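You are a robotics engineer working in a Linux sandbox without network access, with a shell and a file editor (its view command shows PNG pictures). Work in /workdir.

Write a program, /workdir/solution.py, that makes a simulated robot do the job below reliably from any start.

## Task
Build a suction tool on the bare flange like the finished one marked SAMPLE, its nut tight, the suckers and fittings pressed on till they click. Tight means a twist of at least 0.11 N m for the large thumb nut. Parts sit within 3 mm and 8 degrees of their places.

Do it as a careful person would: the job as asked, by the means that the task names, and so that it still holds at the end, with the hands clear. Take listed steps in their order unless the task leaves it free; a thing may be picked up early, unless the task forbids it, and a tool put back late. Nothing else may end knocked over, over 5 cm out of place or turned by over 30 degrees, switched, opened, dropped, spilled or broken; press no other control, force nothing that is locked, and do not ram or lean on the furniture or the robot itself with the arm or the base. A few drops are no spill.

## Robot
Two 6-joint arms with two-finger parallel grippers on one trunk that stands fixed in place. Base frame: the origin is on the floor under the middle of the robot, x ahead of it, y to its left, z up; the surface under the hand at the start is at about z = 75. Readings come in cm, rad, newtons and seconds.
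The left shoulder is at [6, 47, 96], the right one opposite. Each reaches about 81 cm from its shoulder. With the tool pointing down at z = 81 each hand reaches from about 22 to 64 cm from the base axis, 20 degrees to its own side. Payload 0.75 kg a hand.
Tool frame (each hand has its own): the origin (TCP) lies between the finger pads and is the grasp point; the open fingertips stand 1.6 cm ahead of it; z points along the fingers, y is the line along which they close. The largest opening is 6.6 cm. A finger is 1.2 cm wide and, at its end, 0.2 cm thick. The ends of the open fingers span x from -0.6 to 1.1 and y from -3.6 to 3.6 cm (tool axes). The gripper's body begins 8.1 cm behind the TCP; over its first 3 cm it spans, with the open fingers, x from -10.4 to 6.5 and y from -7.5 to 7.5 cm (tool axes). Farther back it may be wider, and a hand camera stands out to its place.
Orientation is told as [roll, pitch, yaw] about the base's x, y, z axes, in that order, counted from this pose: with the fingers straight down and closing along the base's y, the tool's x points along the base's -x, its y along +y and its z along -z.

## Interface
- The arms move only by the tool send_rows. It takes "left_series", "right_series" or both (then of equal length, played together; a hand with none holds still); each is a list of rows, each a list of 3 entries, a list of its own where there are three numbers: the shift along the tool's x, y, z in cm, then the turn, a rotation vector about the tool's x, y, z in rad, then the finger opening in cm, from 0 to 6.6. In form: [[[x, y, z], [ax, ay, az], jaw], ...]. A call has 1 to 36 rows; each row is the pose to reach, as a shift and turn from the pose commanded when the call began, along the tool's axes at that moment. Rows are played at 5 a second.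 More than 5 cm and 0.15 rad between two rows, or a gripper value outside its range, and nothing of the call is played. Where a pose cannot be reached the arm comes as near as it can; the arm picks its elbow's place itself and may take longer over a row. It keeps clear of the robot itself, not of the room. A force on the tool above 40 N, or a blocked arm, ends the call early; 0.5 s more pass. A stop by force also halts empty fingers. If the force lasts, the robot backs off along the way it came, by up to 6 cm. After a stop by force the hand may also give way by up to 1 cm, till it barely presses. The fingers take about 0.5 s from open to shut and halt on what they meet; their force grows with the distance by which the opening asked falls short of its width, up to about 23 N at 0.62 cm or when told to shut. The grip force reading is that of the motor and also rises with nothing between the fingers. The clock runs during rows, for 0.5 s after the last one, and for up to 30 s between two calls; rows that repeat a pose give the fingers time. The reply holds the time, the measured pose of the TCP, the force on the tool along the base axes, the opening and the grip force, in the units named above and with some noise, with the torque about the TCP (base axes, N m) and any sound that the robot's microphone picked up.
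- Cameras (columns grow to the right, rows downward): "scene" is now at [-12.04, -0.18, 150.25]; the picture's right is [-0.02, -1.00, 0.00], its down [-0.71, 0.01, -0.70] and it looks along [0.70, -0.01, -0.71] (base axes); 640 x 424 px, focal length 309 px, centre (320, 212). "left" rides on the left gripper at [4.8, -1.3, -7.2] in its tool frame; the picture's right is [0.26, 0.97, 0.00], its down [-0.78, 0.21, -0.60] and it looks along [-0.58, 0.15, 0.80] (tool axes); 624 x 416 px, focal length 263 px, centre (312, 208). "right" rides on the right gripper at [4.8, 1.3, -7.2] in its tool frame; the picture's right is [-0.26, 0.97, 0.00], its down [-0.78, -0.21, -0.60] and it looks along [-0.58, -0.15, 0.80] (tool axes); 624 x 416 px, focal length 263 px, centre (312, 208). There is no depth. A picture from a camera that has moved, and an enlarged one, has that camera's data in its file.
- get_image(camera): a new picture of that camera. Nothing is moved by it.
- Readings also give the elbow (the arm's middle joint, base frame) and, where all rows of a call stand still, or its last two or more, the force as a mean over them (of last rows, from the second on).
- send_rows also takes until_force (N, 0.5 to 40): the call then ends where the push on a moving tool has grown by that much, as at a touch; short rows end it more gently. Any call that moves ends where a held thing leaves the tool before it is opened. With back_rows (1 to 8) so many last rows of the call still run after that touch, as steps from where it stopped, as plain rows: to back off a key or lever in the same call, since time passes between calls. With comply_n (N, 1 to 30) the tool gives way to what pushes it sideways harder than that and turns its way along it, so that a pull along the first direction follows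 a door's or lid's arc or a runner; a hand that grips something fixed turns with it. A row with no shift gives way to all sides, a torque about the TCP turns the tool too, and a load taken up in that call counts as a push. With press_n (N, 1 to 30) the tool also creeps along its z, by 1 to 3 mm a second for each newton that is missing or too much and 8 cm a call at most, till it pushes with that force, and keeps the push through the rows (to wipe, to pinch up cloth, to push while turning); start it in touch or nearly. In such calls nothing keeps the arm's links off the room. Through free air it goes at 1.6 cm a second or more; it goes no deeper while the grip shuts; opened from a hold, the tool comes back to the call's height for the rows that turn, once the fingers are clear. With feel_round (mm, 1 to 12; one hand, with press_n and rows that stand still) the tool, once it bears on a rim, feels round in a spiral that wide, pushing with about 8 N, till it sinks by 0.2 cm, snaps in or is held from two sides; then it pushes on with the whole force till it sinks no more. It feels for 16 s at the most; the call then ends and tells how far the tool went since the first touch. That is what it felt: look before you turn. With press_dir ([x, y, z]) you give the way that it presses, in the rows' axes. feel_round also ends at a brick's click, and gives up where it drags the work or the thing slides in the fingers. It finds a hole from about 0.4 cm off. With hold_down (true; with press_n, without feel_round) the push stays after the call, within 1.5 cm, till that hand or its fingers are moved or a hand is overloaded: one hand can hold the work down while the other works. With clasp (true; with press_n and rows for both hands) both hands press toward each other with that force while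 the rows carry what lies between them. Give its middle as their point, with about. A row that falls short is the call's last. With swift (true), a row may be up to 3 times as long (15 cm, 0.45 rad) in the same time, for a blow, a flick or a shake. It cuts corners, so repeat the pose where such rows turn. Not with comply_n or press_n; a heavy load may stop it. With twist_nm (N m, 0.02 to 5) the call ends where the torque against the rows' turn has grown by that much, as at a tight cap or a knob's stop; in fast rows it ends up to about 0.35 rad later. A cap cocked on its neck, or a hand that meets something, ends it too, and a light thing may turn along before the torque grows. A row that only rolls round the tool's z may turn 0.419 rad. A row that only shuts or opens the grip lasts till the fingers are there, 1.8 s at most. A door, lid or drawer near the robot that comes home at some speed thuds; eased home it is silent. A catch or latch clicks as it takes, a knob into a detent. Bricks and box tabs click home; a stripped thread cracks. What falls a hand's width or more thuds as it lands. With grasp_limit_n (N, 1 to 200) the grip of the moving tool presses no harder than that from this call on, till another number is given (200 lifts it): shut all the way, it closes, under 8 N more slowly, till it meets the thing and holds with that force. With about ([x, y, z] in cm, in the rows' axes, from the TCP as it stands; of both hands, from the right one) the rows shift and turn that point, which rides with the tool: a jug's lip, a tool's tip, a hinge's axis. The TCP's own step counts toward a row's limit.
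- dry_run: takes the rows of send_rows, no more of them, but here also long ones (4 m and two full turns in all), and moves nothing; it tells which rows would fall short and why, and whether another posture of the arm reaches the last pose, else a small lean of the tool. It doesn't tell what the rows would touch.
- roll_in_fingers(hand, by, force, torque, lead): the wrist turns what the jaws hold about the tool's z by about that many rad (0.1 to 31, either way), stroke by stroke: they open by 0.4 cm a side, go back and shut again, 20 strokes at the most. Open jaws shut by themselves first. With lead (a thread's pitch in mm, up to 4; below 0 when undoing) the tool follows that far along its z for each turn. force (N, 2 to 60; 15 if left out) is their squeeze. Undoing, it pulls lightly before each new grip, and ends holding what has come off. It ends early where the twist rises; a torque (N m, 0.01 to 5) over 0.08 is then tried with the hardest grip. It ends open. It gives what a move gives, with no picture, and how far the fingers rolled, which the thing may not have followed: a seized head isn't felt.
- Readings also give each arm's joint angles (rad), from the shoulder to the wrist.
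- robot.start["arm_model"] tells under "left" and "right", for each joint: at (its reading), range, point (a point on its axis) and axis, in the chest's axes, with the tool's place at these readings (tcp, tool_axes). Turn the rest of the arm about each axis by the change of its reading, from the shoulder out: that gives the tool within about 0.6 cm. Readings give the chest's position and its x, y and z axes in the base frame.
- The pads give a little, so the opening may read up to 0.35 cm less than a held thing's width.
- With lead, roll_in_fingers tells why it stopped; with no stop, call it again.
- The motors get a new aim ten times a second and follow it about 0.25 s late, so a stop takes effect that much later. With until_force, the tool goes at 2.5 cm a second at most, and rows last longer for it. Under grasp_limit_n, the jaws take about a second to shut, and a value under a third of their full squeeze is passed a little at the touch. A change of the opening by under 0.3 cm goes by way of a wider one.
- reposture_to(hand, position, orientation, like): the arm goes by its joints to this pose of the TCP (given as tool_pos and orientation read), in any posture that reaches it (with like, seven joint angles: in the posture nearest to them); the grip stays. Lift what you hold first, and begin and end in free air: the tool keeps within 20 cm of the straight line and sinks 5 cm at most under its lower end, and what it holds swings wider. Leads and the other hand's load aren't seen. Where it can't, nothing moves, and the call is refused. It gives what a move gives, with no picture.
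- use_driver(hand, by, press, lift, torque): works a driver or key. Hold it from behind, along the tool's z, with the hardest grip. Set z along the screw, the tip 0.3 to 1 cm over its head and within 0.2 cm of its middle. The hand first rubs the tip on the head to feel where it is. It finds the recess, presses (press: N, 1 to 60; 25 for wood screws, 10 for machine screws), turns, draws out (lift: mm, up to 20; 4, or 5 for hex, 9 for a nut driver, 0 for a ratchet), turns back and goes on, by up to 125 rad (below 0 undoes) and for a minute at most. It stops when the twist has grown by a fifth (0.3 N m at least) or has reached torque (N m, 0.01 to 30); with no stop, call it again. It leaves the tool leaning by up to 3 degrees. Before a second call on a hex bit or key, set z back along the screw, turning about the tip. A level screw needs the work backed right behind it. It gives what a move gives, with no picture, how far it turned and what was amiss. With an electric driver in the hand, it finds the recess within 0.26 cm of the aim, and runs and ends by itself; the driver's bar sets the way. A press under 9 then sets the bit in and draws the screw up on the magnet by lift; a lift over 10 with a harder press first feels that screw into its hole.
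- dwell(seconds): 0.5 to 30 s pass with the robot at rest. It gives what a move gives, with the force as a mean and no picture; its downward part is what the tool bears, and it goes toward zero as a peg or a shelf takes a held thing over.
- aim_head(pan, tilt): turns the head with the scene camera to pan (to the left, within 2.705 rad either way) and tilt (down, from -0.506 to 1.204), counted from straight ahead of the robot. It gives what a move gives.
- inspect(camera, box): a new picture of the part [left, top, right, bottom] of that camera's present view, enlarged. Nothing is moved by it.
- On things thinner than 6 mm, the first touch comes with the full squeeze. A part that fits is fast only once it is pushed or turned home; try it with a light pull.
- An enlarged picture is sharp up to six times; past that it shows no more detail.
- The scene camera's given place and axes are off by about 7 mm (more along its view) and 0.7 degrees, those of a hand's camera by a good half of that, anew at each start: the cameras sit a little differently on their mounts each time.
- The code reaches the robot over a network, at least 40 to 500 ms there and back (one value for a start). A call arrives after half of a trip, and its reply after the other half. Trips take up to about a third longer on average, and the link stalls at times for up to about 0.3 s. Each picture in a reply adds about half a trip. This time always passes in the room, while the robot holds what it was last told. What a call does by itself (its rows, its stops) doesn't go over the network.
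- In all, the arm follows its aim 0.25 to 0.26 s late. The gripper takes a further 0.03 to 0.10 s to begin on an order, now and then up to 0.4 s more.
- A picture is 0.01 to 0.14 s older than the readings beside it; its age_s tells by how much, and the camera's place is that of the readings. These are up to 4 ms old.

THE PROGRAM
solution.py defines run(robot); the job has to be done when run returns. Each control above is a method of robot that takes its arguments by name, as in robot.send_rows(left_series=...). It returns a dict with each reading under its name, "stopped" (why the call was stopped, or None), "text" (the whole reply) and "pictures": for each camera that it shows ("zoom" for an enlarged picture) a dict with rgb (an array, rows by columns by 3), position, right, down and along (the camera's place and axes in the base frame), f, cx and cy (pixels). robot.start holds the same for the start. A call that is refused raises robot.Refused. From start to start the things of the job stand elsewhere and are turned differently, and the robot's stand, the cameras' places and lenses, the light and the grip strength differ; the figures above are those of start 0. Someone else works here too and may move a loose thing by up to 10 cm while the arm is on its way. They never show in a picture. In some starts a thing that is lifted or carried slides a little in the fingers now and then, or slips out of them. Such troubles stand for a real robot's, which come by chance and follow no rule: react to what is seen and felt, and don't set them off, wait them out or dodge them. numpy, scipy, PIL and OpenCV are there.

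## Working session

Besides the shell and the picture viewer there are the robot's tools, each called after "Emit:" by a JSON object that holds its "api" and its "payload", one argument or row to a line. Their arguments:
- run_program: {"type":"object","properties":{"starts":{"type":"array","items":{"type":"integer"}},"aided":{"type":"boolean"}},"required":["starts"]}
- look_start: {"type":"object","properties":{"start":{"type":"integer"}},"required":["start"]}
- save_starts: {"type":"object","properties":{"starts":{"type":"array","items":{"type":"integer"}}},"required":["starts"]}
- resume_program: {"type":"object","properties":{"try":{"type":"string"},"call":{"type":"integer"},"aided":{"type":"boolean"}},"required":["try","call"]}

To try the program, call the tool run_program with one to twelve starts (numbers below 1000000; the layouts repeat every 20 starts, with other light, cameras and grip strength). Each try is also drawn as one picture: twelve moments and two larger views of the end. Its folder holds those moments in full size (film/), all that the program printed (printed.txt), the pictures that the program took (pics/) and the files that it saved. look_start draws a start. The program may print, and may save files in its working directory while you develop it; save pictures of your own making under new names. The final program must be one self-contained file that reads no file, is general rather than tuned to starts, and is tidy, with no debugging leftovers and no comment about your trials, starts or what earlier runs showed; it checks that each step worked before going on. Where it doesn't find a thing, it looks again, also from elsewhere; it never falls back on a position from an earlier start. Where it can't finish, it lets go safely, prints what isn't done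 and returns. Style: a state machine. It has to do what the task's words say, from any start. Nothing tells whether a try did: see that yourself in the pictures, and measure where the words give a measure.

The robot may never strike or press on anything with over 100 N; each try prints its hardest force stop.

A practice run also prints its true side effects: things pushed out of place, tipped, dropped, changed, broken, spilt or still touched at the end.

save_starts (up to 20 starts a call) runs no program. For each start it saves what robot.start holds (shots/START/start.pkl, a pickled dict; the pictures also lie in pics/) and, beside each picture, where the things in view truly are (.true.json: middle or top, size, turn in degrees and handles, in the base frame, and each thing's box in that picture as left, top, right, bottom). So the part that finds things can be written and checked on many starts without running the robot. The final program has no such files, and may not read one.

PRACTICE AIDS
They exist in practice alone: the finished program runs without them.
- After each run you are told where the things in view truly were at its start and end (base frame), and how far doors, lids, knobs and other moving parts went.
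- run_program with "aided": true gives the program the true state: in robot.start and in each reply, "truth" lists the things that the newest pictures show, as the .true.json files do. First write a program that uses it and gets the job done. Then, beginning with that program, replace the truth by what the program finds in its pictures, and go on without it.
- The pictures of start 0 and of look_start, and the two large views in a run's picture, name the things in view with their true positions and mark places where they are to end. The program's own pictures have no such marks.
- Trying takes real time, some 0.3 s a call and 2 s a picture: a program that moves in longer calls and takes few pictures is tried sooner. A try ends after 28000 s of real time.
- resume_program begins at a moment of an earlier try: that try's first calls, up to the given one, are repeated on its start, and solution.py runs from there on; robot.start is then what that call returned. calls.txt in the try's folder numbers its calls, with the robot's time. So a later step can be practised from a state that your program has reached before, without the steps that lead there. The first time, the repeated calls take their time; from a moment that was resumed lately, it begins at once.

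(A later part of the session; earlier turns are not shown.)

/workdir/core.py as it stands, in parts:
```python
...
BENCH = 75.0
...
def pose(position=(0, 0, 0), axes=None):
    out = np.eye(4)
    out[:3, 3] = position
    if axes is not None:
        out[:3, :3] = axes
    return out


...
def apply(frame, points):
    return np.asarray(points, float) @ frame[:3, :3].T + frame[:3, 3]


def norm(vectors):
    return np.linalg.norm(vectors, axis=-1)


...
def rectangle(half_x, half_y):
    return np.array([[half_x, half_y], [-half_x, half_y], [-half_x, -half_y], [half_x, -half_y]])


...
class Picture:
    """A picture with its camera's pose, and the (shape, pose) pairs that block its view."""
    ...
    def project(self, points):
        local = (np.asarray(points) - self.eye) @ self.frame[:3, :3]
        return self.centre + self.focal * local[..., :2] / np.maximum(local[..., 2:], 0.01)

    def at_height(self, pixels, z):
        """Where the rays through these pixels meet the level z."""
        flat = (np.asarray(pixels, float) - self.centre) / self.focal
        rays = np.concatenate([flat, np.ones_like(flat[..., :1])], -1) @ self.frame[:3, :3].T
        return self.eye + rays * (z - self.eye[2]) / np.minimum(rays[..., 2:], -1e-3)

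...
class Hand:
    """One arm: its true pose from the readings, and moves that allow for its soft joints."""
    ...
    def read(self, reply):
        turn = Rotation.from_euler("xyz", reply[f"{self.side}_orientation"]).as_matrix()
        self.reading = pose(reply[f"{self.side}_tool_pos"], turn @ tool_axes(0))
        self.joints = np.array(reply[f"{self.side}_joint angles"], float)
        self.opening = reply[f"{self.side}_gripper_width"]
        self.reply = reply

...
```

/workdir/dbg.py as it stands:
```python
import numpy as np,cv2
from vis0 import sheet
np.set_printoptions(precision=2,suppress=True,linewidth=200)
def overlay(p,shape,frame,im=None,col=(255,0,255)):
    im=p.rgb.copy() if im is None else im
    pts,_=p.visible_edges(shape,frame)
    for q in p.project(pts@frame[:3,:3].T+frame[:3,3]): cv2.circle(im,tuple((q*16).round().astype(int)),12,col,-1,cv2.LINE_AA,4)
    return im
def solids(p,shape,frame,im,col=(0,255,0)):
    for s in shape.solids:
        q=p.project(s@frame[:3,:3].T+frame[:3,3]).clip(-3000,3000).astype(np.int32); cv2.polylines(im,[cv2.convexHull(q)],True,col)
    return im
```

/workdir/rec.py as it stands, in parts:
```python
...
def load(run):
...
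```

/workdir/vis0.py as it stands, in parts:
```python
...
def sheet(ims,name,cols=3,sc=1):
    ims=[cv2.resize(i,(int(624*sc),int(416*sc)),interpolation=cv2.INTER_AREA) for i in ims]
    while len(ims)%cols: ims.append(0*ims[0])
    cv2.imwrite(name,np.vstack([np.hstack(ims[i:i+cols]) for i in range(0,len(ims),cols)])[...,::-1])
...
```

Emit:
{"api": "run_program", "payload": {
  "starts": [20,21,22,23,24,25,26,27,28,29],
  "aided": true
}}

```text
start 20: the program ran to its end; ended at 29 s after 21 calls; force stops 0; side effects: none; picture: runs/011_start20/film.png
truly, at the start (base frame, cm): bare tool flange middle [45.8, 4.5, 78.9], turned -97.0 degrees; red collar middle [42.7, -5.0, 76.2], turned 96.0 degrees; black cross arm middle [41.2, 20.7, 76.6], turned 124.0 degrees; white cross arm middle [35.3, 2.0, 76.1], turned -82.0 degrees; large thumb nut middle [51.5, -4.6, 75.7], turned -123.0 degrees; black hose fitting middle [44.4, -22.9, 76.2], turned 72.0 degrees; brass silencer middle [45.0, -9.1, 76.3], turned -160.0 degrees; blue sucker middle [28.8, 0.8, 76.1], turned -83.0 degrees; blue sucker middle [51.2, 14.6, 76.1], turned 141.0 degrees; blue sucker middle [31.6, -9.2, 76.1], turned 78.0 degrees; blue sucker middle [30.5, -20.5, 76.1], turned -99.0 degrees; small wooden holder middle [49.5, -17.0, 75.5], turned -90.0 degrees
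truly, at the end (base frame, cm): bare tool flange middle [45.8, 4.5, 78.9], turned -97.0 degrees; red collar middle [42.7, -5.0, 76.2], turned 96.0 degrees; black cross arm middle [41.2, 20.7, 76.6], turned 124.0 degrees; white cross arm middle [35.3, 2.0, 76.1], turned -82.0 degrees; large thumb nut middle [51.5, -4.6, 75.7], turned -123.0 degrees; black hose fitting middle [44.4, -22.9, 76.2], turned 72.0 degrees; brass silencer middle [45.0, -9.1, 76.3], turned -160.0 degrees; blue sucker middle [28.8, 0.8, 76.1], turned -83.0 degrees; blue sucker middle [51.2, 14.6, 76.1], turned 141.0 degrees; blue sucker middle [31.6, -9.2, 76.1], turned 78.0 degrees; blue sucker middle [30.5, -20.5, 76.1], turned -99.0 degrees; small wooden holder middle [49.5, -17.0, 75.5], turned -90.0 degrees; short test block middle [60.0, -25.0, 78.7], turned -93.0 degrees; middle test block middle [68.0, -23.5, 79.5], turned -88.0 degrees; power switch middle [69.2, -33.2, 79.8], turned to 20.0 degrees (shut 0.0, open 20.0)
truly, parts that move: power switch turns from 0 (shut) to 20 (open) degrees: 20 at the start, 20 to 20 on the way, 20 at the end; down button slides from 0 (shut) to 3 (open) mm: -0 at the start, -0 to -0 on the way, -0 at the end

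start 21: the program ran to its end; ended at 30 s after 21 calls; force stops 0; side effects: none; picture: runs/011_start21/film.png
truly, at the start (base frame, cm): bare tool flange middle [38.6, -0.3, 78.9], turned 17.0 degrees; red collar middle [37.0, 12.3, 76.2], turned -177.0 degrees; black cross arm middle [44.1, 14.6, 76.6], turned 101.0 degrees; white cross arm middle [23.9, 1.8, 76.1], turned -110.0 degrees; large thumb nut middle [29.4, -21.3, 75.7], turned 166.0 degrees; black hose fitting middle [38.3, -28.0, 76.2], turned -63.0 degrees; brass silencer middle [26.2, -27.1, 76.3], turned -22.0 degrees; blue sucker middle [33.5, 18.5, 76.1], turned 143.0 degrees; blue sucker middle [32.0, 11.1, 76.1], turned -174.0 degrees; blue sucker middle [24.8, -13.6, 76.1], turned -31.0 degrees; blue sucker middle [32.5, -16.4, 76.1], turned 20.0 degrees; small wooden holder middle [39.5, -17.0, 75.5], turned -90.0 degrees; short test block middle [50.0, -25.0, 78.7], turned -93.0 degrees; middle test block middle [58.0, -23.5, 79.5], turned -88.0 degrees; power switch middle [59.2, -33.2, 79.8], turned to 20.0 degrees (shut 0.0, open 20.0); down button middle [58.7, -37.7, 79.8], slid to -0.0 (shut 0.0, open 0.3)
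truly, at the end (base frame, cm): bare tool flange middle [38.6, -0.3, 78.9], turned 17.0 degrees; red collar middle [37.0, 12.3, 76.2], turned -177.0 degrees; black cross arm middle [44.1, 14.6, 76.6], turned 101.0 degrees; white cross arm middle [23.9, 1.8, 76.1], turned -110.0 degrees; large thumb nut middle [29.4, -21.3, 75.7], turned 166.0 degrees; black hose fitting middle [38.3, -28.0, 76.2], turned -63.0 degrees; brass silencer middle [26.2, -27.1, 76.3], turned -22.0 degrees; blue sucker middle [33.5, 18.5, 76.1], turned 143.0 degrees; blue sucker middle [32.0, 11.1, 76.1], turned -174.0 degrees; blue sucker middle [24.8, -13.6, 76.1], turned -31.0 degrees; blue sucker middle [32.5, -16.4, 76.1], turned 20.0 degrees; small wooden holder middle [39.5, -17.0, 75.5], turned -90.0 degrees; short test block middle [50.0, -25.0, 78.7], turned -93.0 degrees; middle test block middle [58.0, -23.5, 79.5], turned -88.0 degrees; power switch middle [59.2, -33.2, 79.8], turned to 20.0 degrees (shut 0.0, open 20.0); tall test block middle [66.0, -25.0, 80.5], turned -82.0 degrees
truly, parts that move: power switch turns from 0 (shut) to 20 (open) degrees: 20 at the start, 20 to 20 on the way, 20 at the end; down button slides from 0 (shut) to 3 (open) mm: -0 at the start, -0 to -0 on the way, -0 at the end; speed dial turns from 0 (shut) to 70 (open) degrees: 70 at the start, 70 to 70 on the way, 70 at the end; probe button slides from 0 (shut) to 3 (open) mm: -0 at the start, -0 to -0 on the way, -0 at the end

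start 22: the program ran to its end; ended at 26 s after 21 calls; force stops 0; side effects: none; picture: runs/011_start22/film.png
truly, at the start (base frame, cm): bare tool flange middle [43.0, 8.6, 78.9], turned -88.0 degrees; red collar middle [29.9, 10.0, 76.2], turned -12.0 degrees; black cross arm middle [36.7, 26.5, 76.6], turned 178.0 degrees; white cross arm middle [34.4, -2.4, 76.1], turned -82.0 degrees; large thumb nut middle [28.5, -6.6, 75.7], turned 151.0 degrees; black hose fitting middle [44.5, -1.3, 76.2], turned 12.0 degrees; brass silencer middle [34.5, 11.7, 76.3], turned -170.0 degrees; blue sucker middle [24.7, 15.2, 76.1], turned -80.0 degrees; blue sucker middle [32.5, 16.1, 76.1], turned 3.0 degrees; blue sucker middle [37.1, -15.2, 76.1], turned -98.0 degrees; blue sucker middle [32.7, -23.5, 76.1], turned 67.0 degrees; small wooden holder middle [44.5, -12.0, 75.5], turned -90.0 degrees; short test block middle [55.0, -20.0, 78.7], turned -93.0 degrees; middle test block middle [63.0, -18.5, 79.5], turned -88.0 degrees; power switch middle [64.2, -28.2, 79.8], turned to 20.0 degrees (shut 0.0, open 20.0); down button middle [63.8, -32.7, 79.8], slid to -0.0 (shut 0.0, open 0.3)
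truly, at the end (base frame, cm): bare tool flange middle [43.0, 8.6, 78.9], turned -88.0 degrees; red collar middle [29.9, 10.0, 76.2], turned -12.0 degrees; black cross arm middle [36.7, 26.5, 76.6], turned 178.0 degrees; white cross arm middle [34.4, -2.4, 76.1], turned -82.0 degrees; large thumb nut middle [28.5, -6.6, 75.7], turned 151.0 degrees; black hose fitting middle [44.5, -1.3, 76.2], turned 12.0 degrees; brass silencer middle [34.5, 11.7, 76.3], turned -170.0 degrees; blue sucker middle [24.7, 15.2, 76.1], turned -80.0 degrees; blue sucker middle [32.5, 16.1, 76.1], turned 3.0 degrees; blue sucker middle [37.1, -15.2, 76.1], turned -98.0 degrees; blue sucker middle [32.7, -23.5, 76.1], turned 67.0 degrees; small wooden holder middle [44.5, -12.0, 75.5], turned -90.0 degrees; short test block middle [55.0, -20.0, 78.7], turned -93.0 degrees; middle test block middle [63.0, -18.5, 79.5], turned -88.0 degrees; power switch middle [64.2, -28.2, 79.8], turned to 20.0 degrees (shut 0.0, open 20.0); down button middle [63.8, -32.7, 79.8], slid to -0.0 (shut 0.0, open 0.3)
truly, parts that move: power switch turns from 0 (shut) to 20 (open) degrees: 20 at the start, 20 to 20 on the way, 20 at the end; down button slides from 0 (shut) to 3 (open) mm: -0 at the start, -0 to -0 on the way, -0 at the end; speed dial turns from 0 (shut) to 70 (open) degrees: 70 at the start, 70 to 70 on the way, 70 at the end; probe button slides from 0 (shut) to 3 (open) mm: -0 at the start, -0 to -0 on the way, -0 at the end

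start 23: the program ran to its end; ended at 27 s after 21 calls; force stops 0; side effects: none; picture: runs/011_start23/film.png
truly, at the start (base frame, cm): bare tool flange middle [45.9, -9.7, 78.9], turned 109.0 degrees; red collar middle [27.9, -5.0, 76.2], turned 95.0 degrees; black cross arm middle [43.4, 20.6, 76.6], turned -77.0 degrees; white cross arm middle [29.6, -13.6, 76.1], turned 3.0 degrees; large thumb nut middle [37.2, 1.3, 75.7], turned -102.0 degrees; black hose fitting middle [31.6, -18.3, 76.2], turned 100.0 degrees; brass silencer middle [34.1, -37.3, 76.3], turned -145.0 degrees; blue sucker middle [36.8, 17.7, 76.1], turned 138.0 degrees; blue sucker middle [36.1, 11.6, 76.1], turned -90.0 degrees; blue sucker middle [45.7, 8.0, 76.1], turned 99.0 degrees; blue sucker middle [31.5, -27.6, 76.1], turned -175.0 degrees; small wooden holder middle [44.5, -22.0, 75.5], turned -90.0 degrees; short test block middle [55.0, -30.0, 78.7], turned -93.0 degrees
truly, at the end (base frame, cm): bare tool flange middle [45.9, -9.7, 78.9], turned 109.0 degrees; red collar middle [27.9, -5.0, 76.2], turned 95.0 degrees; black cross arm middle [43.4, 20.6, 76.6], turned -77.0 degrees; white cross arm middle [29.6, -13.6, 76.1], turned 3.0 degrees; large thumb nut middle [37.2, 1.3, 75.7], turned -102.0 degrees; black hose fitting middle [31.6, -18.3, 76.2], turned 100.0 degrees; brass silencer middle [34.1, -37.3, 76.3], turned -145.0 degrees; blue sucker middle [36.8, 17.7, 76.1], turned 138.0 degrees; blue sucker middle [36.1, 11.6, 76.1], turned -90.0 degrees; blue sucker middle [45.7, 8.0, 76.1], turned 99.0 degrees; blue sucker middle [31.5, -27.6, 76.1], turned -175.0 degrees; small wooden holder middle [44.5, -22.0, 75.5], turned -90.0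 degrees; short test block middle [55.0, -30.0, 78.7], turned -93.0 degrees; middle test block middle [63.0, -28.5, 79.5], turned -88.0 degrees; power switch middle [64.2, -38.2, 79.8], turned to 20.0 degrees (shut 0.0, open 20.0); tall test block middle [71.0, -30.0, 80.5], turned -82.0 degrees
truly, parts that move: down button slides from 0 (shut) to 3 (open) mm: -0 at the start, -0 to -0 on the way, -0 at the end; probe button slides from 0 (shut) to 3 (open) mm: -0 at the start, -0 to -0 on the way, -0 at the end; power switch turns from 0 (shut) to 20 (open) degrees: 20 at the start, 20 to 20 on the way, 20 at the end

start 24: the program ran to its end; ended at 25 s after 21 calls; force stops 0; side effects: none; picture: runs/011_start24/film.png
truly, at the start (base frame, cm): bare tool flange middle [41.3, 5.1, 78.9], turned 36.0 degrees; red collar middle [33.9, 17.7, 76.2], turned -5.0 degrees; black cross arm middle [29.4, 33.1, 76.6], turned 138.0 degrees; white cross arm middle [25.8, -15.2, 76.1], turned -97.0 degrees; large thumb nut middle [22.9, 0.6, 75.7], turned 164.0 degrees; black hose fitting middle [23.0, 20.9, 76.2], turned -40.0 degrees; brass silencer middle [22.4, -5.7, 76.3], turned 114.0 degrees; blue sucker middle [45.4, 18.5, 76.1], turned 166.0 degrees; blue sucker middle [27.7, 21.7, 76.1], turned 84.0 degrees; blue sucker middle [21.8, 6.2, 76.1], turned 24.0 degrees; blue sucker middle [33.2, -5.3, 76.1], turned 161.0 degrees; small wooden holder middle [39.5, -7.0, 75.5], turned -90.0 degrees; short test block middle [50.0, -15.0, 78.7], turned -93.0 degrees; middle test block middle [58.0, -13.5, 79.5], turned -88.0 degrees; power switch middle [59.2, -23.2, 79.8], turned to 20.0 degrees (shut 0.0, open 20.0); tall test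 block middle [66.0, -15.0, 80.5], turned -82.0 degrees
truly, at the end (base frame, cm): bare tool flange middle [41.3, 5.1, 78.9], turned 36.0 degrees; red collar middle [33.9, 17.7, 76.2], turned -5.0 degrees; black cross arm middle [29.4, 33.1, 76.6], turned 138.0 degrees; white cross arm middle [25.8, -15.2, 76.1], turned -97.0 degrees; large thumb nut middle [22.9, 0.6, 75.7], turned 164.0 degrees; black hose fitting middle [23.0, 20.9, 76.2], turned -40.0 degrees; brass silencer middle [22.4, -5.7, 76.3], turned 114.0 degrees; blue sucker middle [45.4, 18.5, 76.1], turned 166.0 degrees; blue sucker middle [27.7, 21.7, 76.1], turned 84.0 degrees; blue sucker middle [21.8, 6.2, 76.1], turned 24.0 degrees; blue sucker middle [33.2, -5.3, 76.1], turned 161.0 degrees; small wooden holder middle [39.5, -7.0, 75.5], turned -90.0 degrees; short test block middle [50.0, -15.0, 78.7], turned -93.0 degrees; middle test block middle [58.0, -13.5, 79.5], turned -88.0 degrees; power switch middle [59.2, -23.2, 79.8], turned to 20.0 degrees (shut 0.0, open 20.0); down button middle [58.7, -27.7, 79.8], slid to -0.0 (shut 0.0, open 0.3)
truly, parts that move: power switch turns from 0 (shut) to 20 (open) degrees: 20 at the start, 20 to 20 on the way, 20 at the end; speed dial turns from 0 (shut) to 70 (open) degrees: 70 at the start, 70 to 70 on the way, 70 at the end; probe button slides from 0 (shut) to 3 (open) mm: -0 at the start, -0 to -0 on the way, -0 at the end; down button slides from 0 (shut) to 3 (open) mm: -0 at the start, -0 to -0 on the way, -0 at the end; cycle button slides from 0 (shut) to 3 (open) mm: -0 at the start, -0 to -0 on the way, -0 at the end

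start 25: the program ran to its end; ended at 31 s after 21 calls; force stops 0; side effects: none; picture: runs/011_start25/film.png
truly, at the start (base frame, cm): bare tool flange middle [45.0, 1.0, 78.9], turned 100.0 degrees; red collar middle [35.0, -22.4, 76.2], turned 17.0 degrees; black cross arm middle [40.8, 21.9, 76.6], turned 107.0 degrees; white cross arm middle [33.8, -29.2, 76.1], turned 1.0 degrees; large thumb nut middle [29.6, -18.1, 75.7], turned 150.0 degrees; black hose fitting middle [38.5, -15.6, 76.2], turned 77.0 degrees; blue sucker middle [27.9, 21.3, 76.1], turned -105.0 degrees; blue sucker middle [31.1, -9.9, 76.1], turned -44.0 degrees; blue sucker middle [28.9, 4.2, 76.1], turned 138.0 degrees; blue sucker middle [24.7, -15.5, 76.1], turned -79.0 degrees; small wooden holder middle [44.5, -17.0, 75.5], turned -90.0 degrees; short test block middle [55.0, -25.0, 78.7], turned -93.0 degrees; middle test block middle [63.0, -23.5, 79.5], turned -88.0 degrees
truly, at the end (base frame, cm): bare tool flange middle [45.0, 1.0, 78.9], turned 100.0 degrees; red collar middle [35.0, -22.4, 76.2], turned 17.0 degrees; black cross arm middle [40.8, 21.9, 76.6], turned 107.0 degrees; white cross arm middle [33.8, -29.2, 76.1], turned 1.0 degrees; large thumb nut middle [29.6, -18.1, 75.7], turned 150.0 degrees; black hose fitting middle [38.5, -15.6, 76.2], turned 77.0 degrees; brass silencer middle [24.7, -8.2, 76.3], turned -106.0 degrees; blue sucker middle [27.9, 21.3, 76.1], turned -105.0 degrees; blue sucker middle [31.1, -9.9, 76.1], turned -44.0 degrees; blue sucker middle [28.9, 4.2, 76.1], turned 138.0 degrees; blue sucker middle [24.7, -15.5, 76.1], turned -79.0 degrees; small wooden holder middle [44.5, -17.0, 75.5], turned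 -90.0 degrees; short test block middle [55.0, -25.0, 78.7], turned -93.0 degrees; middle test block middle [63.0, -23.5, 79.5], turned -88.0 degrees; power switch middle [64.2, -33.2, 79.8], turned to 20.0 degrees (shut 0.0, open 20.0); down button middle [63.7, -37.7, 79.8], slid to -0.0 (shut 0.0, open 0.3)
truly, parts that move: speed dial turns from 0 (shut) to 70 (open) degrees: 70 at the start, 70 to 70 on the way, 70 at the end; down button slides from 0 (shut) to 3 (open) mm: -0 at the start, -0 to -0 on the way, -0 at the end; probe button slides from 0 (shut) to 3 (open) mm: -0 at the start, -0 to -0 on the way, -0 at the end; power switch turns from 0 (shut) to 20 (open) degrees: 20 at the start, 20 to 20 on the way, 20 at the end

start 26: the program ran to its end; ended at 29 s after 21 calls; force stops 0; side effects: none; picture: runs/011_start26/film.png
truly, at the start (base frame, cm): bare tool flange middle [28.6, 2.7, 78.9], turned 7.0 degrees; red collar middle [44.9, 17.5, 76.2], turned -3.0 degrees; black cross arm middle [34.8, 25.9, 76.6], turned 91.0 degrees; white cross arm middle [33.3, -18.2, 76.1], turned 107.0 degrees; large thumb nut middle [37.1, -6.2, 75.7], turned 130.0 degrees; black hose fitting middle [31.6, -6.7, 76.2], turned -137.0 degrees; brass silencer middle [43.1, -22.4, 76.3], turned -169.0 degrees; blue sucker middle [42.2, 26.2, 76.1], turned 33.0 degrees; blue sucker middle [25.6, 17.1, 76.1], turned 77.0 degrees; blue sucker middle [45.7, 2.9, 76.1], turned -61.0 degrees; blue sucker middle [40.6, 5.8, 76.1], turned 105.0 degrees; small wooden holder middle [44.5, -12.0, 75.5], turned -90.0 degrees; short test block middle [55.0, -20.0, 78.7], turned -93.0 degrees; middle test block middle [63.0, -18.5, 79.5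], turned -88.0 degrees; power switch middle [64.2, -28.2, 79.8], turned to 20.0 degrees (shut 0.0, open 20.0); down button middle [63.7, -32.7, 79.8], slid to -0.0 (shut 0.0, open 0.3)
truly, at the end (base frame, cm): bare tool flange middle [28.6, 2.7, 78.9], turned 7.0 degrees; red collar middle [44.9, 17.5, 76.2], turned -3.0 degrees; black cross arm middle [34.8, 25.9, 76.6], turned 91.0 degrees; white cross arm middle [33.3, -18.2, 76.1], turned 107.0 degrees; large thumb nut middle [37.1, -6.2, 75.7], turned 130.0 degrees; black hose fitting middle [31.6, -6.7, 76.2], turned -137.0 degrees; brass silencer middle [43.1, -22.4, 76.3], turned -169.0 degrees; blue sucker middle [42.2, 26.2, 76.1], turned 33.0 degrees; blue sucker middle [25.6, 17.1, 76.1], turned 77.0 degrees; blue sucker middle [45.7, 2.9, 76.1], turned -61.0 degrees; blue sucker middle [40.6, 5.8, 76.1], turned 105.0 degrees; small wooden holder middle [44.5, -12.0, 75.5], turned -90.0 degrees; short test block middle [55.0, -20.0, 78.7], turned -93.0 degrees; middle test block middle [63.0, -18.5, 79.5], turned -88.0 degrees; power switch middle [64.2, -28.2, 79.8], turned to 20.0 degrees (shut 0.0, open 20.0); down button middle [63.7, -32.7, 79.8], slid to -0.0 (shut 0.0, open 0.3)
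truly, parts that move: power switch turns from 0 (shut) to 20 (open) degrees: 20 at the start, 20 to 20 on the way, 20 at the end; down button slides from 0 (shut) to 3 (open) mm: -0 at the start, -0 to -0 on the way, -0 at the end; speed dial turns from 0 (shut) to 70 (open) degrees: 70 at the start, 70 to 70 on the way, 70 at the end; probe button slides from 0 (shut) to 3 (open) mm: -0 at the start, -0 to -0 on the way, -0 at the end

start 27: the program ran to its end; ended at 34 s after 21 calls; force stops 0; side effects: none; picture: runs/011_start27/film.png
truly, at the start (base frame, cm): bare tool flange middle [36.7, 2.4, 78.9], turned 92.0 degrees; red collar middle [27.3, 3.2, 76.2], turned 134.0 degrees; black cross arm middle [28.1, 16.3, 76.6], turned -103.0 degrees; white cross arm middle [27.4, -20.1, 76.1], turned 59.0 degrees; large thumb nut middle [46.9, -26.1, 75.7], turned 141.0 degrees; black hose fitting middle [35.8, -18.6, 76.2], turned -72.0 degrees; brass silencer middle [44.1, 3.5, 76.3], turned 63.0 degrees; blue sucker middle [52.4, 5.8, 76.1], turned 130.0 degrees; blue sucker middle [37.2, 14.8, 76.1], turned -80.0 degrees; blue sucker middle [37.4, -9.3, 76.1], turned 35.0 degrees; blue sucker middle [45.8, -4.0, 76.1], turned 74.0 degrees; small wooden holder middle [44.5, -17.0, 75.5], turned -90.0 degrees; short test block middle [55.0, -25.0, 78.7], turned -93.0 degrees; middle test block middle [63.0, -23.5, 79.5], turned -88.0 degrees; power switch middle [64.2, -33.2, 79.8], turned to 20.0 degrees (shut 0.0, open 20.0)
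truly, at the end (base frame, cm): bare tool flange middle [36.7, 2.4, 78.9], turned 92.0 degrees; red collar middle [27.3, 3.2, 76.2], turned 134.0 degrees; black cross arm middle [28.1, 16.3, 76.6], turned -103.0 degrees; white cross arm middle [27.4, -20.1, 76.1], turned 59.0 degrees; large thumb nut middle [46.9, -26.1, 75.7], turned 141.0 degrees; black hose fitting middle [35.8, -18.6, 76.2], turned -72.0 degrees; brass silencer middle [44.1, 3.5, 76.3], turned 63.0 degrees; blue sucker middle [52.4, 5.8, 76.1], turned 130.0 degrees; blue sucker middle [37.2, 14.8, 76.1], turned -80.0 degrees; blue sucker middle [37.4, -9.3, 76.1], turned 35.0 degrees; blue sucker middle [45.8, -4.0, 76.1], turned 74.0 degrees; small wooden holder middle [44.5, -17.0, 75.5], turned -90.0 degrees; short test block middle [55.0, -25.0, 78.7], turned -93.0 degrees; middle test block middle [63.0, -23.5, 79.5], turned -88.0 degrees; power switch middle [64.2, -33.2, 79.8], turned to 20.0 degrees (shut 0.0, open 20.0); down button middle [63.7, -37.7, 79.8], slid to -0.0 (shut 0.0, open 0.3)
truly, parts that move: power switch turns from 0 (shut) to 20 (open) degrees: 20 at the start, 20 to 20 on the way, 20 at the end; speed dial turns from 0 (shut) to 70 (open) degrees: 70 at the start, 70 to 70 on the way, 70 at the end; down button slides from 0 (shut) to 3 (open) mm: -0 at the start, -0 to -0 on the way, -0 at the end

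start 28: the program ran to its end; ended at 31 s after 21 calls; force stops 0; side effects: none; picture: runs/011_start28/film.png
truly, at the start (base frame, cm): bare tool flange middle [44.5, 0.3, 78.9], turned -92.0 degrees; red collar middle [49.2, 9.2, 76.2], turned -90.0 degrees; black cross arm middle [34.1, 21.2, 76.6], turned 7.0 degrees; white cross arm middle [34.9, -11.9, 76.1], turned 91.0 degrees; large thumb nut middle [42.2, -27.6, 75.7], turned 8.0 degrees; black hose fitting middle [41.4, 9.3, 76.2], turned -1.0 degrees; brass silencer middle [51.6, -5.6, 76.3], turned -177.0 degrees; blue sucker middle [52.4, 17.4, 76.1], turned 79.0 degrees; blue sucker middle [35.1, 2.4, 76.1], turned -169.0 degrees; blue sucker middle [33.5, 10.6, 76.1], turned -21.0 degrees; blue sucker middle [35.9, -24.9, 76.1], turned -78.0 degrees; small wooden holder middle [49.5, -22.0, 75.5], turned -90.0 degrees; short test block middle [60.0, -30.0, 78.7], turned -93.0 degrees; middle test block middle [68.0, -28.5, 79.5], turned -88.0 degrees; power switch middle [69.2, -38.2, 79.8], turned to 20.0 degrees (shut 0.0, open 20.0)
truly, at the end (base frame, cm): bare tool flange middle [44.5, 0.3, 78.9], turned -92.0 degrees; red collar middle [49.2, 9.2, 76.2], turned -90.0 degrees; black cross arm middle [34.1, 21.2, 76.6], turned 7.0 degrees; white cross arm middle [34.9, -11.9, 76.1], turned 91.0 degrees; large thumb nut middle [42.2, -27.6, 75.7], turned 8.0 degrees; black hose fitting middle [41.4, 9.3, 76.2], turned -1.0 degrees; brass silencer middle [51.6, -5.6, 76.3], turned -177.0 degrees; blue sucker middle [52.4, 17.4, 76.1], turned 79.0 degrees; blue sucker middle [35.1, 2.4, 76.1], turned -169.0 degrees; blue sucker middle [33.5, 10.6, 76.1],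 turned -21.0 degrees; blue sucker middle [35.9, -24.9, 76.1], turned -78.0 degrees; small wooden holder middle [49.5, -22.0, 75.5], turned -90.0 degrees; short test block middle [60.0, -30.0, 78.7], turned -93.0 degrees; middle test block middle [68.0, -28.5, 79.5], turned -88.0 degrees
truly, parts that move: power switch turns from 0 (shut) to 20 (open) degrees: 20 at the start, 20 to 20 on the way, 20 at the end

start 29: the program ran to its end; ended at 25 s after 21 calls; force stops 0; side effects: none; picture: runs/011_start29/film.png
truly, at the start (base frame, cm): bare tool flange middle [35.1, 9.3, 78.9], turned -170.0 degrees; red collar middle [22.9, 6.9, 76.2], turned 55.0 degrees; black cross arm middle [48.8, 4.1, 76.6], turned -96.0 degrees; white cross arm middle [29.3, -14.1, 76.1], turned -63.0 degrees; large thumb nut middle [25.0, 16.0, 75.7], turned 144.0 degrees; black hose fitting middle [22.0, -2.6, 76.2], turned -3.0 degrees; brass silencer middle [26.9, -24.3, 76.3], turned -163.0 degrees; blue sucker middle [30.1, 31.2, 76.1], turned -21.0 degrees; blue sucker middle [39.3, 20.5, 76.1], turned -160.0 degrees; blue sucker middle [35.2, -0.5, 76.1], turned 90.0 degrees; blue sucker middle [33.7, 19.2, 76.1], turned 56.0 degrees; small wooden holder middle [39.5, -12.0, 75.5], turned -90.0 degrees; short test block middle [50.0, -20.0, 78.7], turned -93.0 degrees; middle test block middle [58.0, -18.5, 79.5], turned -88.0 degrees; lid middle [78.0, 32.0, 96.0], turned -90.0 degrees; power switch middle [59.2, -28.2, 79.8], turned to 20.0 degrees (shut 0.0, open 20.0)
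truly, at the end (base frame, cm): bare tool flange middle [35.1, 9.3, 78.9], turned -170.0 degrees; red collar middle [22.9, 6.9, 76.2], turned 55.0 degrees; black cross arm middle [48.8, 4.1, 76.6], turned -96.0 degrees; white cross arm middle [29.3, -14.1, 76.1], turned -63.0 degrees; large thumb nut middle [25.0, 16.0, 75.7], turned 144.0 degrees; black hose fitting middle [22.0, -2.6, 76.2], turned -3.0 degrees; brass silencer middle [26.9, -24.3, 76.3], turned -163.0 degrees; blue sucker middle [30.1, 31.2, 76.1], turned -21.0 degrees; blue sucker middle [39.3, 20.5, 76.1], turned -160.0 degrees; blue sucker middle [35.2, -0.5, 76.1], turned 90.0 degrees; blue sucker middle [33.7, 19.2, 76.1], turned 56.0 degrees; small wooden holder middle [39.5, -12.0, 75.5], turned -90.0 degrees; short test block middle [50.0, -20.0, 78.7], turned -93.0 degrees; middle test block middle [58.0, -18.5, 79.5], turned -88.0 degrees; power switch middle [59.2, -28.2, 79.8], turned to 20.0 degrees (shut 0.0, open 20.0); down button middle [58.7, -32.7, 79.8], slid to -0.0 (shut 0.0, open 0.3)
truly, parts that move: power switch turns from 0 (shut) to 20 (open) degrees: 20 at the start, 20 to 20 on the way, 20 at the end; speed dial turns from 0 (shut) to 70 (open) degrees: 70 at the start, 70 to 70 on the way, 70 at the end; probe button slides from 0 (shut) to 3 (open) mm: -0 at the start, -0 to -0 on the way, -0 at the end; down button slides from 0 (shut) to 3 (open) mm: -0 at the start, -0 to -0 on the way, -0 at the end
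```

```bash
cd /workdir && python -c "
from rec import *
from dbg import *
L=load('runs/011_start22')
ims=[]
for i,(n,kw,r) in enumerate(L):
    if i and r['pictures']: print(i,n,kw,list(r['pictures'])); ims.append(list(r['pictures'].values())[0]['rgb'])
sheet(ims,'v/a.png',3,1)
"
```

```text
4 get_image {'camera': 'scene'} ['scene']
5 inspect {'camera': 'scene', 'box': [164, 196, 291, 280]} ['zoom']
6 inspect {'camera': 'scene', 'box': [259, 198, 380, 278]} ['zoom']
7 inspect {'camera': 'scene', 'box': [348, 196, 474, 280]} ['zoom']
8 inspect {'camera': 'scene', 'box': [189, 149, 295, 219]} ['zoom']
9 inspect {'camera': 'scene', 'box': [266, 148, 373, 219]} ['zoom']
10 inspect {'camera': 'scene', 'box': [343, 148, 450, 219]} ['zoom']
12 get_image {'camera': 'left'} ['left']
15 get_image {'camera': 'right'} ['right']
19 get_image {'camera': 'right'} ['right']
21 get_image {'camera': 'right'} ['right']
```

View /workdir/v/a.png

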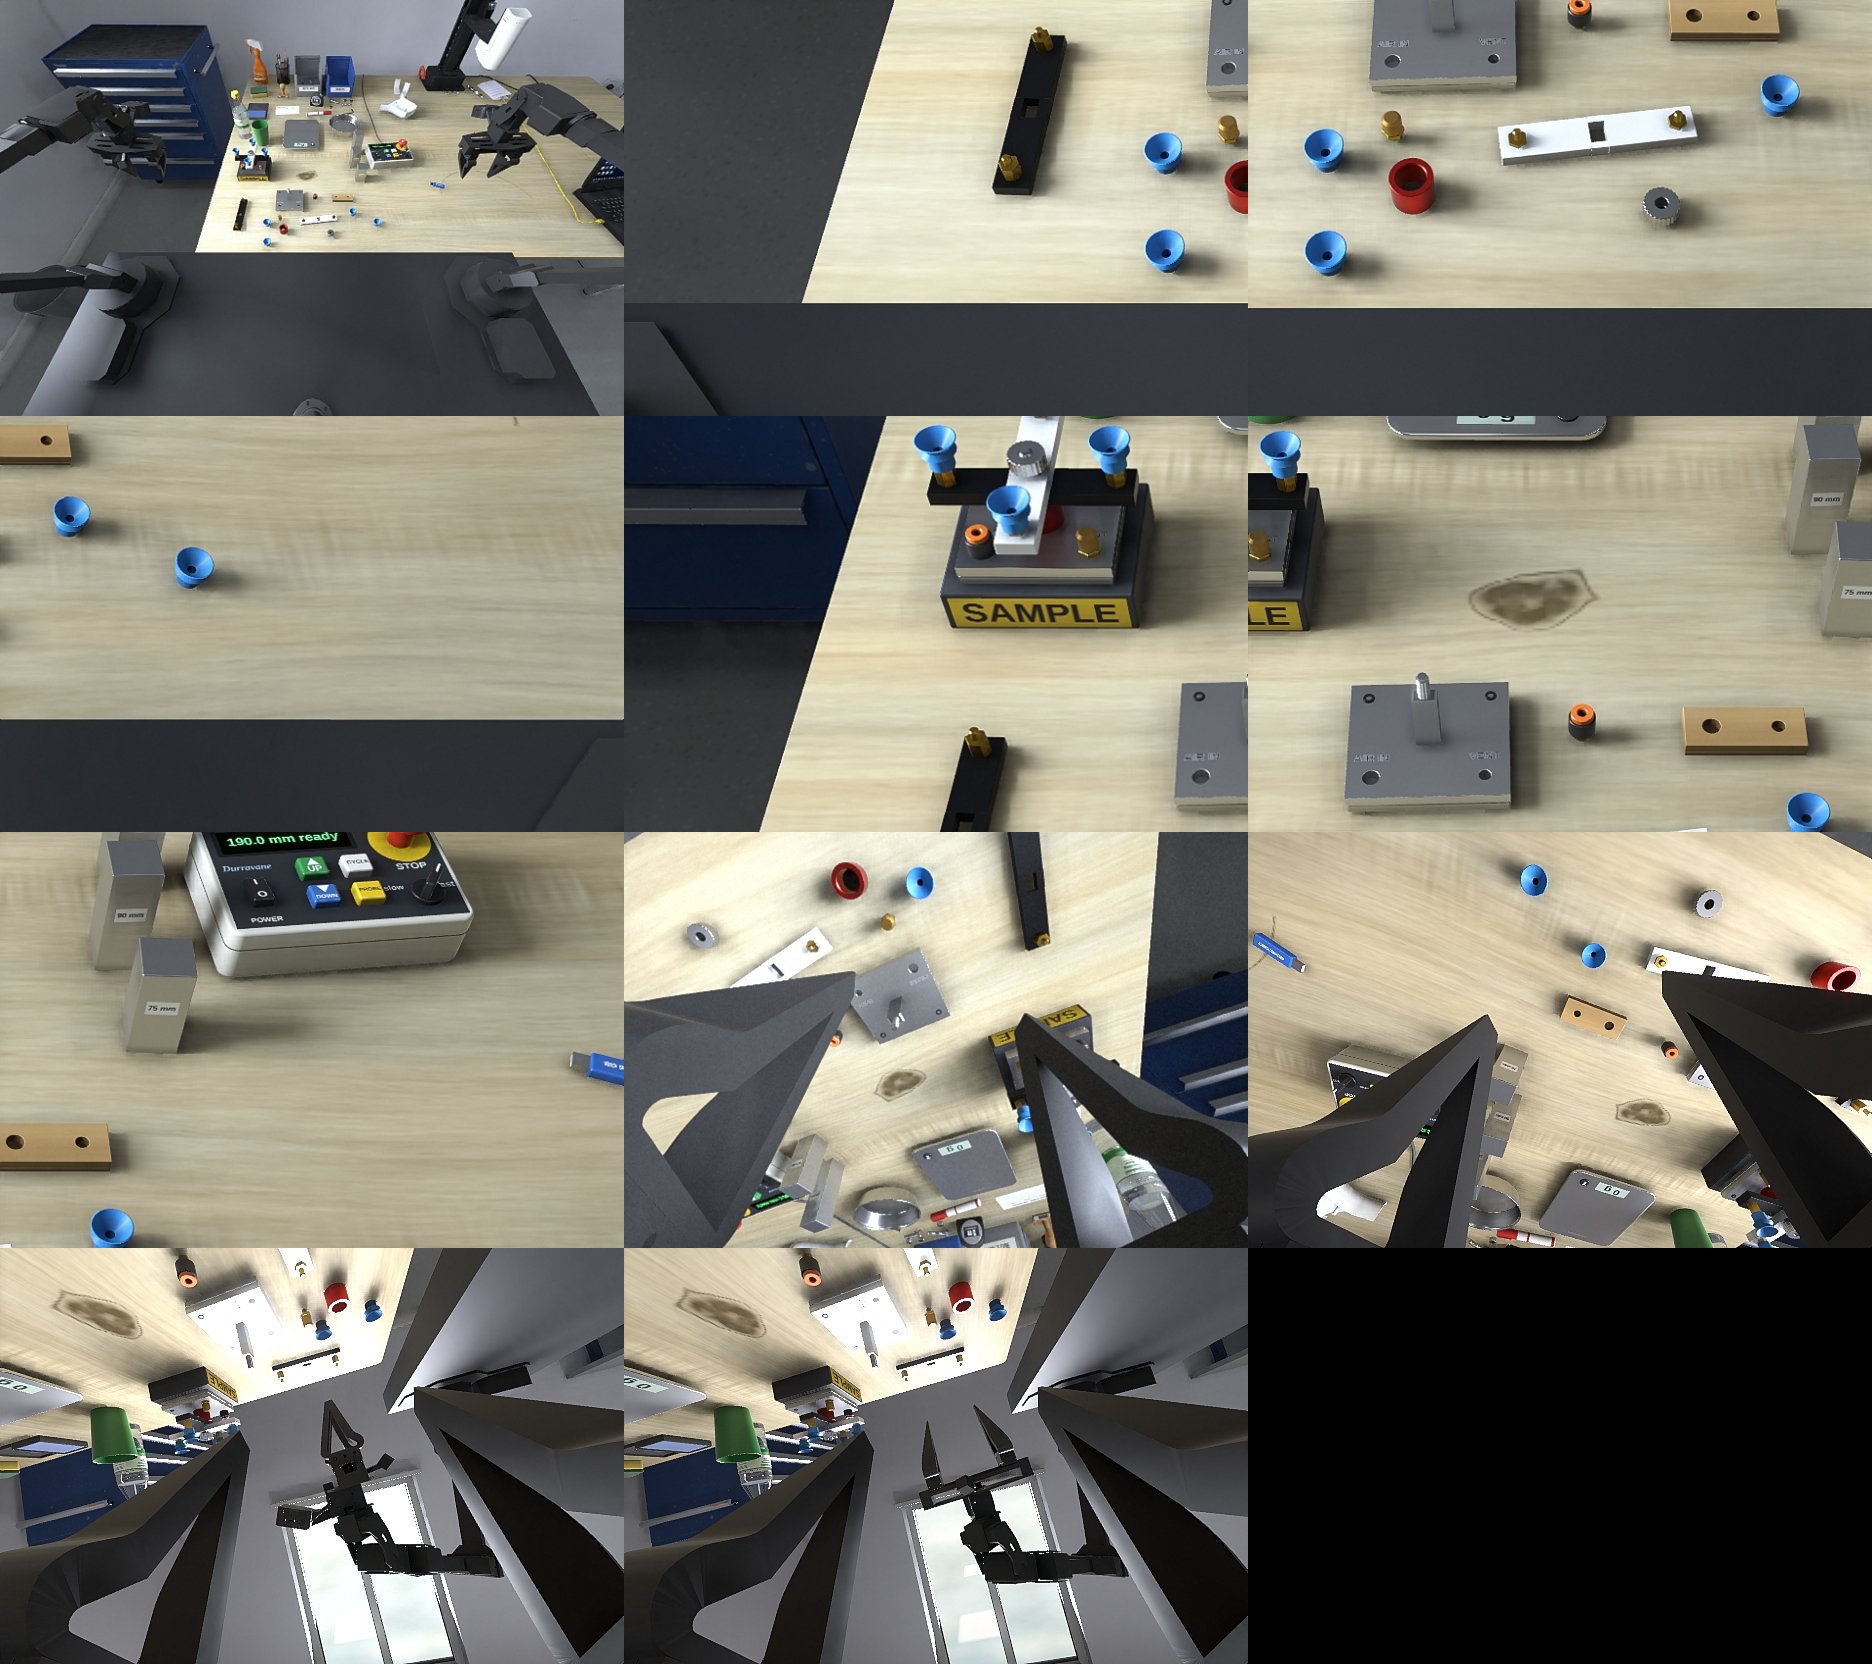

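```bash
cd /workdir && cat > t4.py <<'EOF'
from rec import *
from dbg import *
from core import *
class R: pass
L=load('runs/011_start22'); r=R(); r.start=L[0][2]; h=Hand(r,'left'); ims=[]
for i,ax in((19,0),(21,1)):
    h.read(L[i-1][2]); p=Picture(L[i][2]['pictures']['right'])
    u,v=np.meshgrid(np.arange(-14,14,.05),np.arange(-24,4,.05)); P=np.zeros(u.shape+(3,)); P[...,ax]=u; P[...,2]=v
    im=cv2.remap(p.rgb,np.float32(p.project(apply(h.frame,P))),None,cv2.INTER_CUBIC); im=np.uint8(np.sqrt(im/255.)*255)
    for k in range(0,560,40): im[k,::3]=(255,0,0) if k==480 else (0,200,0); im[::3,k]=(255,0,0) if k==280 else (0,200,0)
    ims.append(im)
S=[]
for s in range(20,30):
    L=load(f'runs/011_start{s}'); t=[t for n,kw,r in L for t in r.get('truth',[]) if 'holder' in t['name']][0]; c=np.array(t['centre'])+[12.5,36,4]
    ps=[Picture(L[i][2]['pictures']['zoom']) for i in(8,9)]; p=min(ps,key=lambda p:norm(p.project(c)-p.centre))
    S.append(cv2.getRectSubPix(p.rgb,(280,280),tuple(p.project(c))))
S=cv2.resize(np.vstack([np.hstack(S[:5]),np.hstack(S[5:])]),(1120,448),interpolation=cv2.INTER_AREA)
cv2.imwrite('v/a.png',np.vstack([np.hstack(ims),S])[...,::-1])
EOF
python t4.py
```

```text
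(no output)
```

View /workdir/v/a.png

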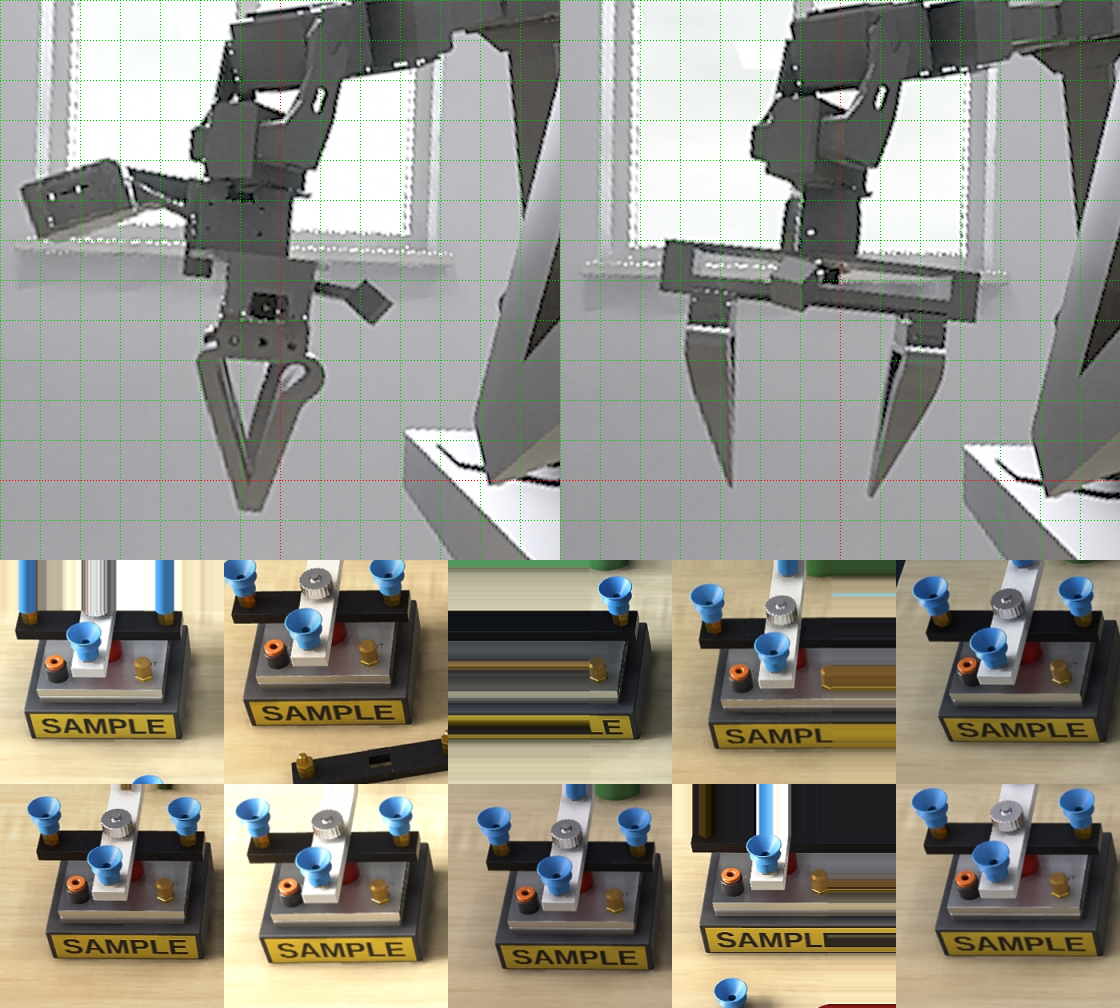

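```bash
cd /workdir && cat > t5.py <<'EOF'
from rec import *
from dbg import *
from core import *
import sys
NEAR,FAR,SIDE=12.,72.,52.
def top_view(pictures,cell=.08):
    eye=pictures[0].eye; size=(round(2*SIDE/cell),round((FAR-NEAR)/cell))
    view=Picture({"rgb":np.zeros((*size[::-1],3)),"f":(eye[2]-BENCH)/cell,"cx":(SIDE-eye[1])/cell,"cy":(FAR-eye[0])/cell},pose(eye,[[0,-1,0],[-1,0,0],[0,0,-1]]))
    total=np.zeros((*size[::-1],4),np.float32)
    for p in pictures:
        c=p.size/2+rectangle(50,50)
        H=cv2.getPerspectiveTransform(np.float32(c),np.float32(view.project(p.at_height(c,BENCH))))
        w=np.outer(np.hanning(p.size[1]),np.hanning(p.size[0]))
        total+=cv2.warpPerspective(np.float32(np.dstack([p.rgb*w[...,None],w])),H,size)
    view.rgb=np.uint8(total[...,:3]/np.maximum(total[...,3:],1e-9)+.5)
    return view
ims=[]
for s in range(20,30):
    L=load(f'runs/011_start{s}'); v=top_view([Picture(L[i][2]['pictures']['zoom']) for i in range(5,11)])
    ims.append(cv2.resize(v.rgb,None,fx=.5,fy=.5,interpolation=cv2.INTER_AREA))
    T={}
    for n,kw,r in L[:11]:
        for t in r.get('truth',[]): T[t['name']]=t
    lg=np.log(cv2.GaussianBlur(np.float32(v.rgb),(0,0),1)+6); lab=cv2.transform(lg,np.float32([[1/3,1/3,1/3],[1,-1,0],[0,1,-1]]))
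    wood=np.median(lab[250:600,350:950].reshape(-1,3),0); o=[f'{s} wood {wood}']
    for n,t in T.items():
        if 'size' not in t or 'block' in n: continue
        q=v.project(np.r_[t['centre'][:2],76.5]).astype(int); w=(lab[q[1]-30:q[1]+30,q[0]-30:q[0]+30]-wood).reshape(-1,3)
        key={'sucker':-w[:,1]-w[:,2],'collar':w[:,1],'hose':w[:,1],'silencer':w[:,2],'holder':w[:,2],'black cross':-w[:,0]}
        k=next((x for m,x in key.items() if m in n),-w[:,2])
        if len(w): o.append(f"{n.split()[-1 if 'arm' not in n else 0][:5]} {np.median(w[np.argsort(-k)[:250]],0)}")
    print(' '.join(o))
cv2.imwrite('v/a.png',np.vstack([np.hstack(ims[i:i+3]) for i in(0,3,6)])[...,::-1])
EOF
python t5.py
```

```text
20 wood [5.29 0.06 0.17] flang [-0.08 -0.07 -0.2 ] colla [-2.29  1.56  0.11] black [-2.18  0.03 -0.03] white [ 0.27 -0.06 -0.17] nut [-0.17 -0.07 -0.2 ] fitti [-0.45  0.45  0.46] silen [-0.8   0.23  0.6 ] sucke [-0.82 -0.81 -0.65] holde [-0.24  0.14  0.21]
21 wood [5.13 0.12 0.25] flang [-0.18 -0.09 -0.24] colla [-2.34  1.48 -0.03] black [-2.3   0.04 -0.01] white [-0.9  -0.07 -0.23] nut [-0.42 -0.08 -0.23] fitti [-0.56  0.45  0.35] silen [-0.63  0.22  0.55] sucke [-0.96 -0.85 -0.72] holde [-1.18  0.18  0.3 ]
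22 wood [5.2  0.02 0.13] flang [-0.49 -0.07 -0.18] colla [-2.1   1.4   0.15] black [-2.22 -0.01 -0.08] white [ 0.33 -0.06 -0.16] nut [-0.61 -0.06 -0.16] fitti [-0.44  0.53  0.58] silen [-0.84  0.23  0.53] sucke [-1.17 -0.91 -0.72] holde [-0.93  0.17  0.26] stick [-0.58 -0.67 -0.74]
23 wood [5.17 0.1  0.23] flang [-0.26 -0.1  -0.26] colla [-2.14  1.36  0.02] black [-2.13  0.04 -0.04] white [ 0.28 -0.06 -0.18] nut [-0.26 -0.1  -0.25] fitti [-0.44  0.51  0.46] silen [-0.66  0.21  0.56] sucke [-0.84 -0.82 -0.7 ] holde [-0.34  0.13  0.2 ]
24 wood [5.03 0.05 0.14] flang [-0.3  -0.07 -0.2 ] colla [-2.22  1.52  0.02] black [-2.19 -0.02 -0.05] white [ 0.3  -0.07 -0.17] nut [-0.85 -0.06 -0.17] fitti [-0.28  0.41  0.38] silen [-0.57  0.21  0.48] sucke [-0.77 -0.81 -0.66] holde [-0.93  0.17  0.24] stick [-0.48 -0.62 -0.73]
25 wood [5.16 0.12 0.22] flang [-0.65 -0.13 -0.27] colla [-2.33  1.52 -0.02] black [-2.13  0.16  0.05] white [ 0.25 -0.09 -0.2 ] nut [-0.49 -0.09 -0.24] fitti [-0.47  0.48  0.45] sucke [-1.06 -0.9  -0.74] holde [-1.15  0.19  0.29] silen [-0.7   0.21  0.5 ]
26 wood [5.31 0.08 0.22] flang [-0.13 -0.07 -0.19] colla [-2.37  1.46  0.29] black [-1.81  0.1   0.03] white [ 0.23 -0.08 -0.18] nut [-0.47 -0.06 -0.18] fitti [-0.46  0.44  0.45] silen [-0.69  0.23  0.57] sucke [-0.85 -0.8  -0.68] holde [-1.08  0.19  0.3 ] stick [-0.51 -0.55 -0.69]
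27 wood [5.01 0.09 0.15] flang [-0.15 -0.07 -0.2 ] colla [-1.57  1.35  0.  ] black [-1.66 -0.04 -0.16] white [ 0.28 -0.07 -0.18] nut [-0.29 -0.07 -0.21] fitti [-0.41  0.54  0.47] silen [-0.73  0.22  0.57] sucke [-0.8  -0.81 -0.66] holde [-0.72  0.16  0.21]
28 wood [5.27 0.09 0.21] flang [-0.4  -0.13 -0.26] colla [-2.46  1.65  0.01] black [-1.76  0.05 -0.15] white [ 0.28 -0.08 -0.19] nut [-0.51 -0.09 -0.24] fitti [-0.58  0.41  0.34] silen [-0.76  0.22  0.61] sucke [-0.98 -0.87 -0.72] holde [-1.09  0.2   0.3 ]
29 wood [5.02 0.08 0.16] flang [-0.1  -0.07 -0.21] colla [-0.79  1.29 -0.04] black [-2.19  0.01 -0.07] white [ 0.31 -0.07 -0.19] nut [ 0.22 -0.08 -0.2 ] fitti [-0.33  0.51  0.36] silen [-0.63  0.22  0.52] sucke [-0.69 -0.8  -0.66] holde [-1.1   0.18  0.26] lid [-0.62 -0.07 -0.23] stick [-0.87 -0.07 -0.18]
```

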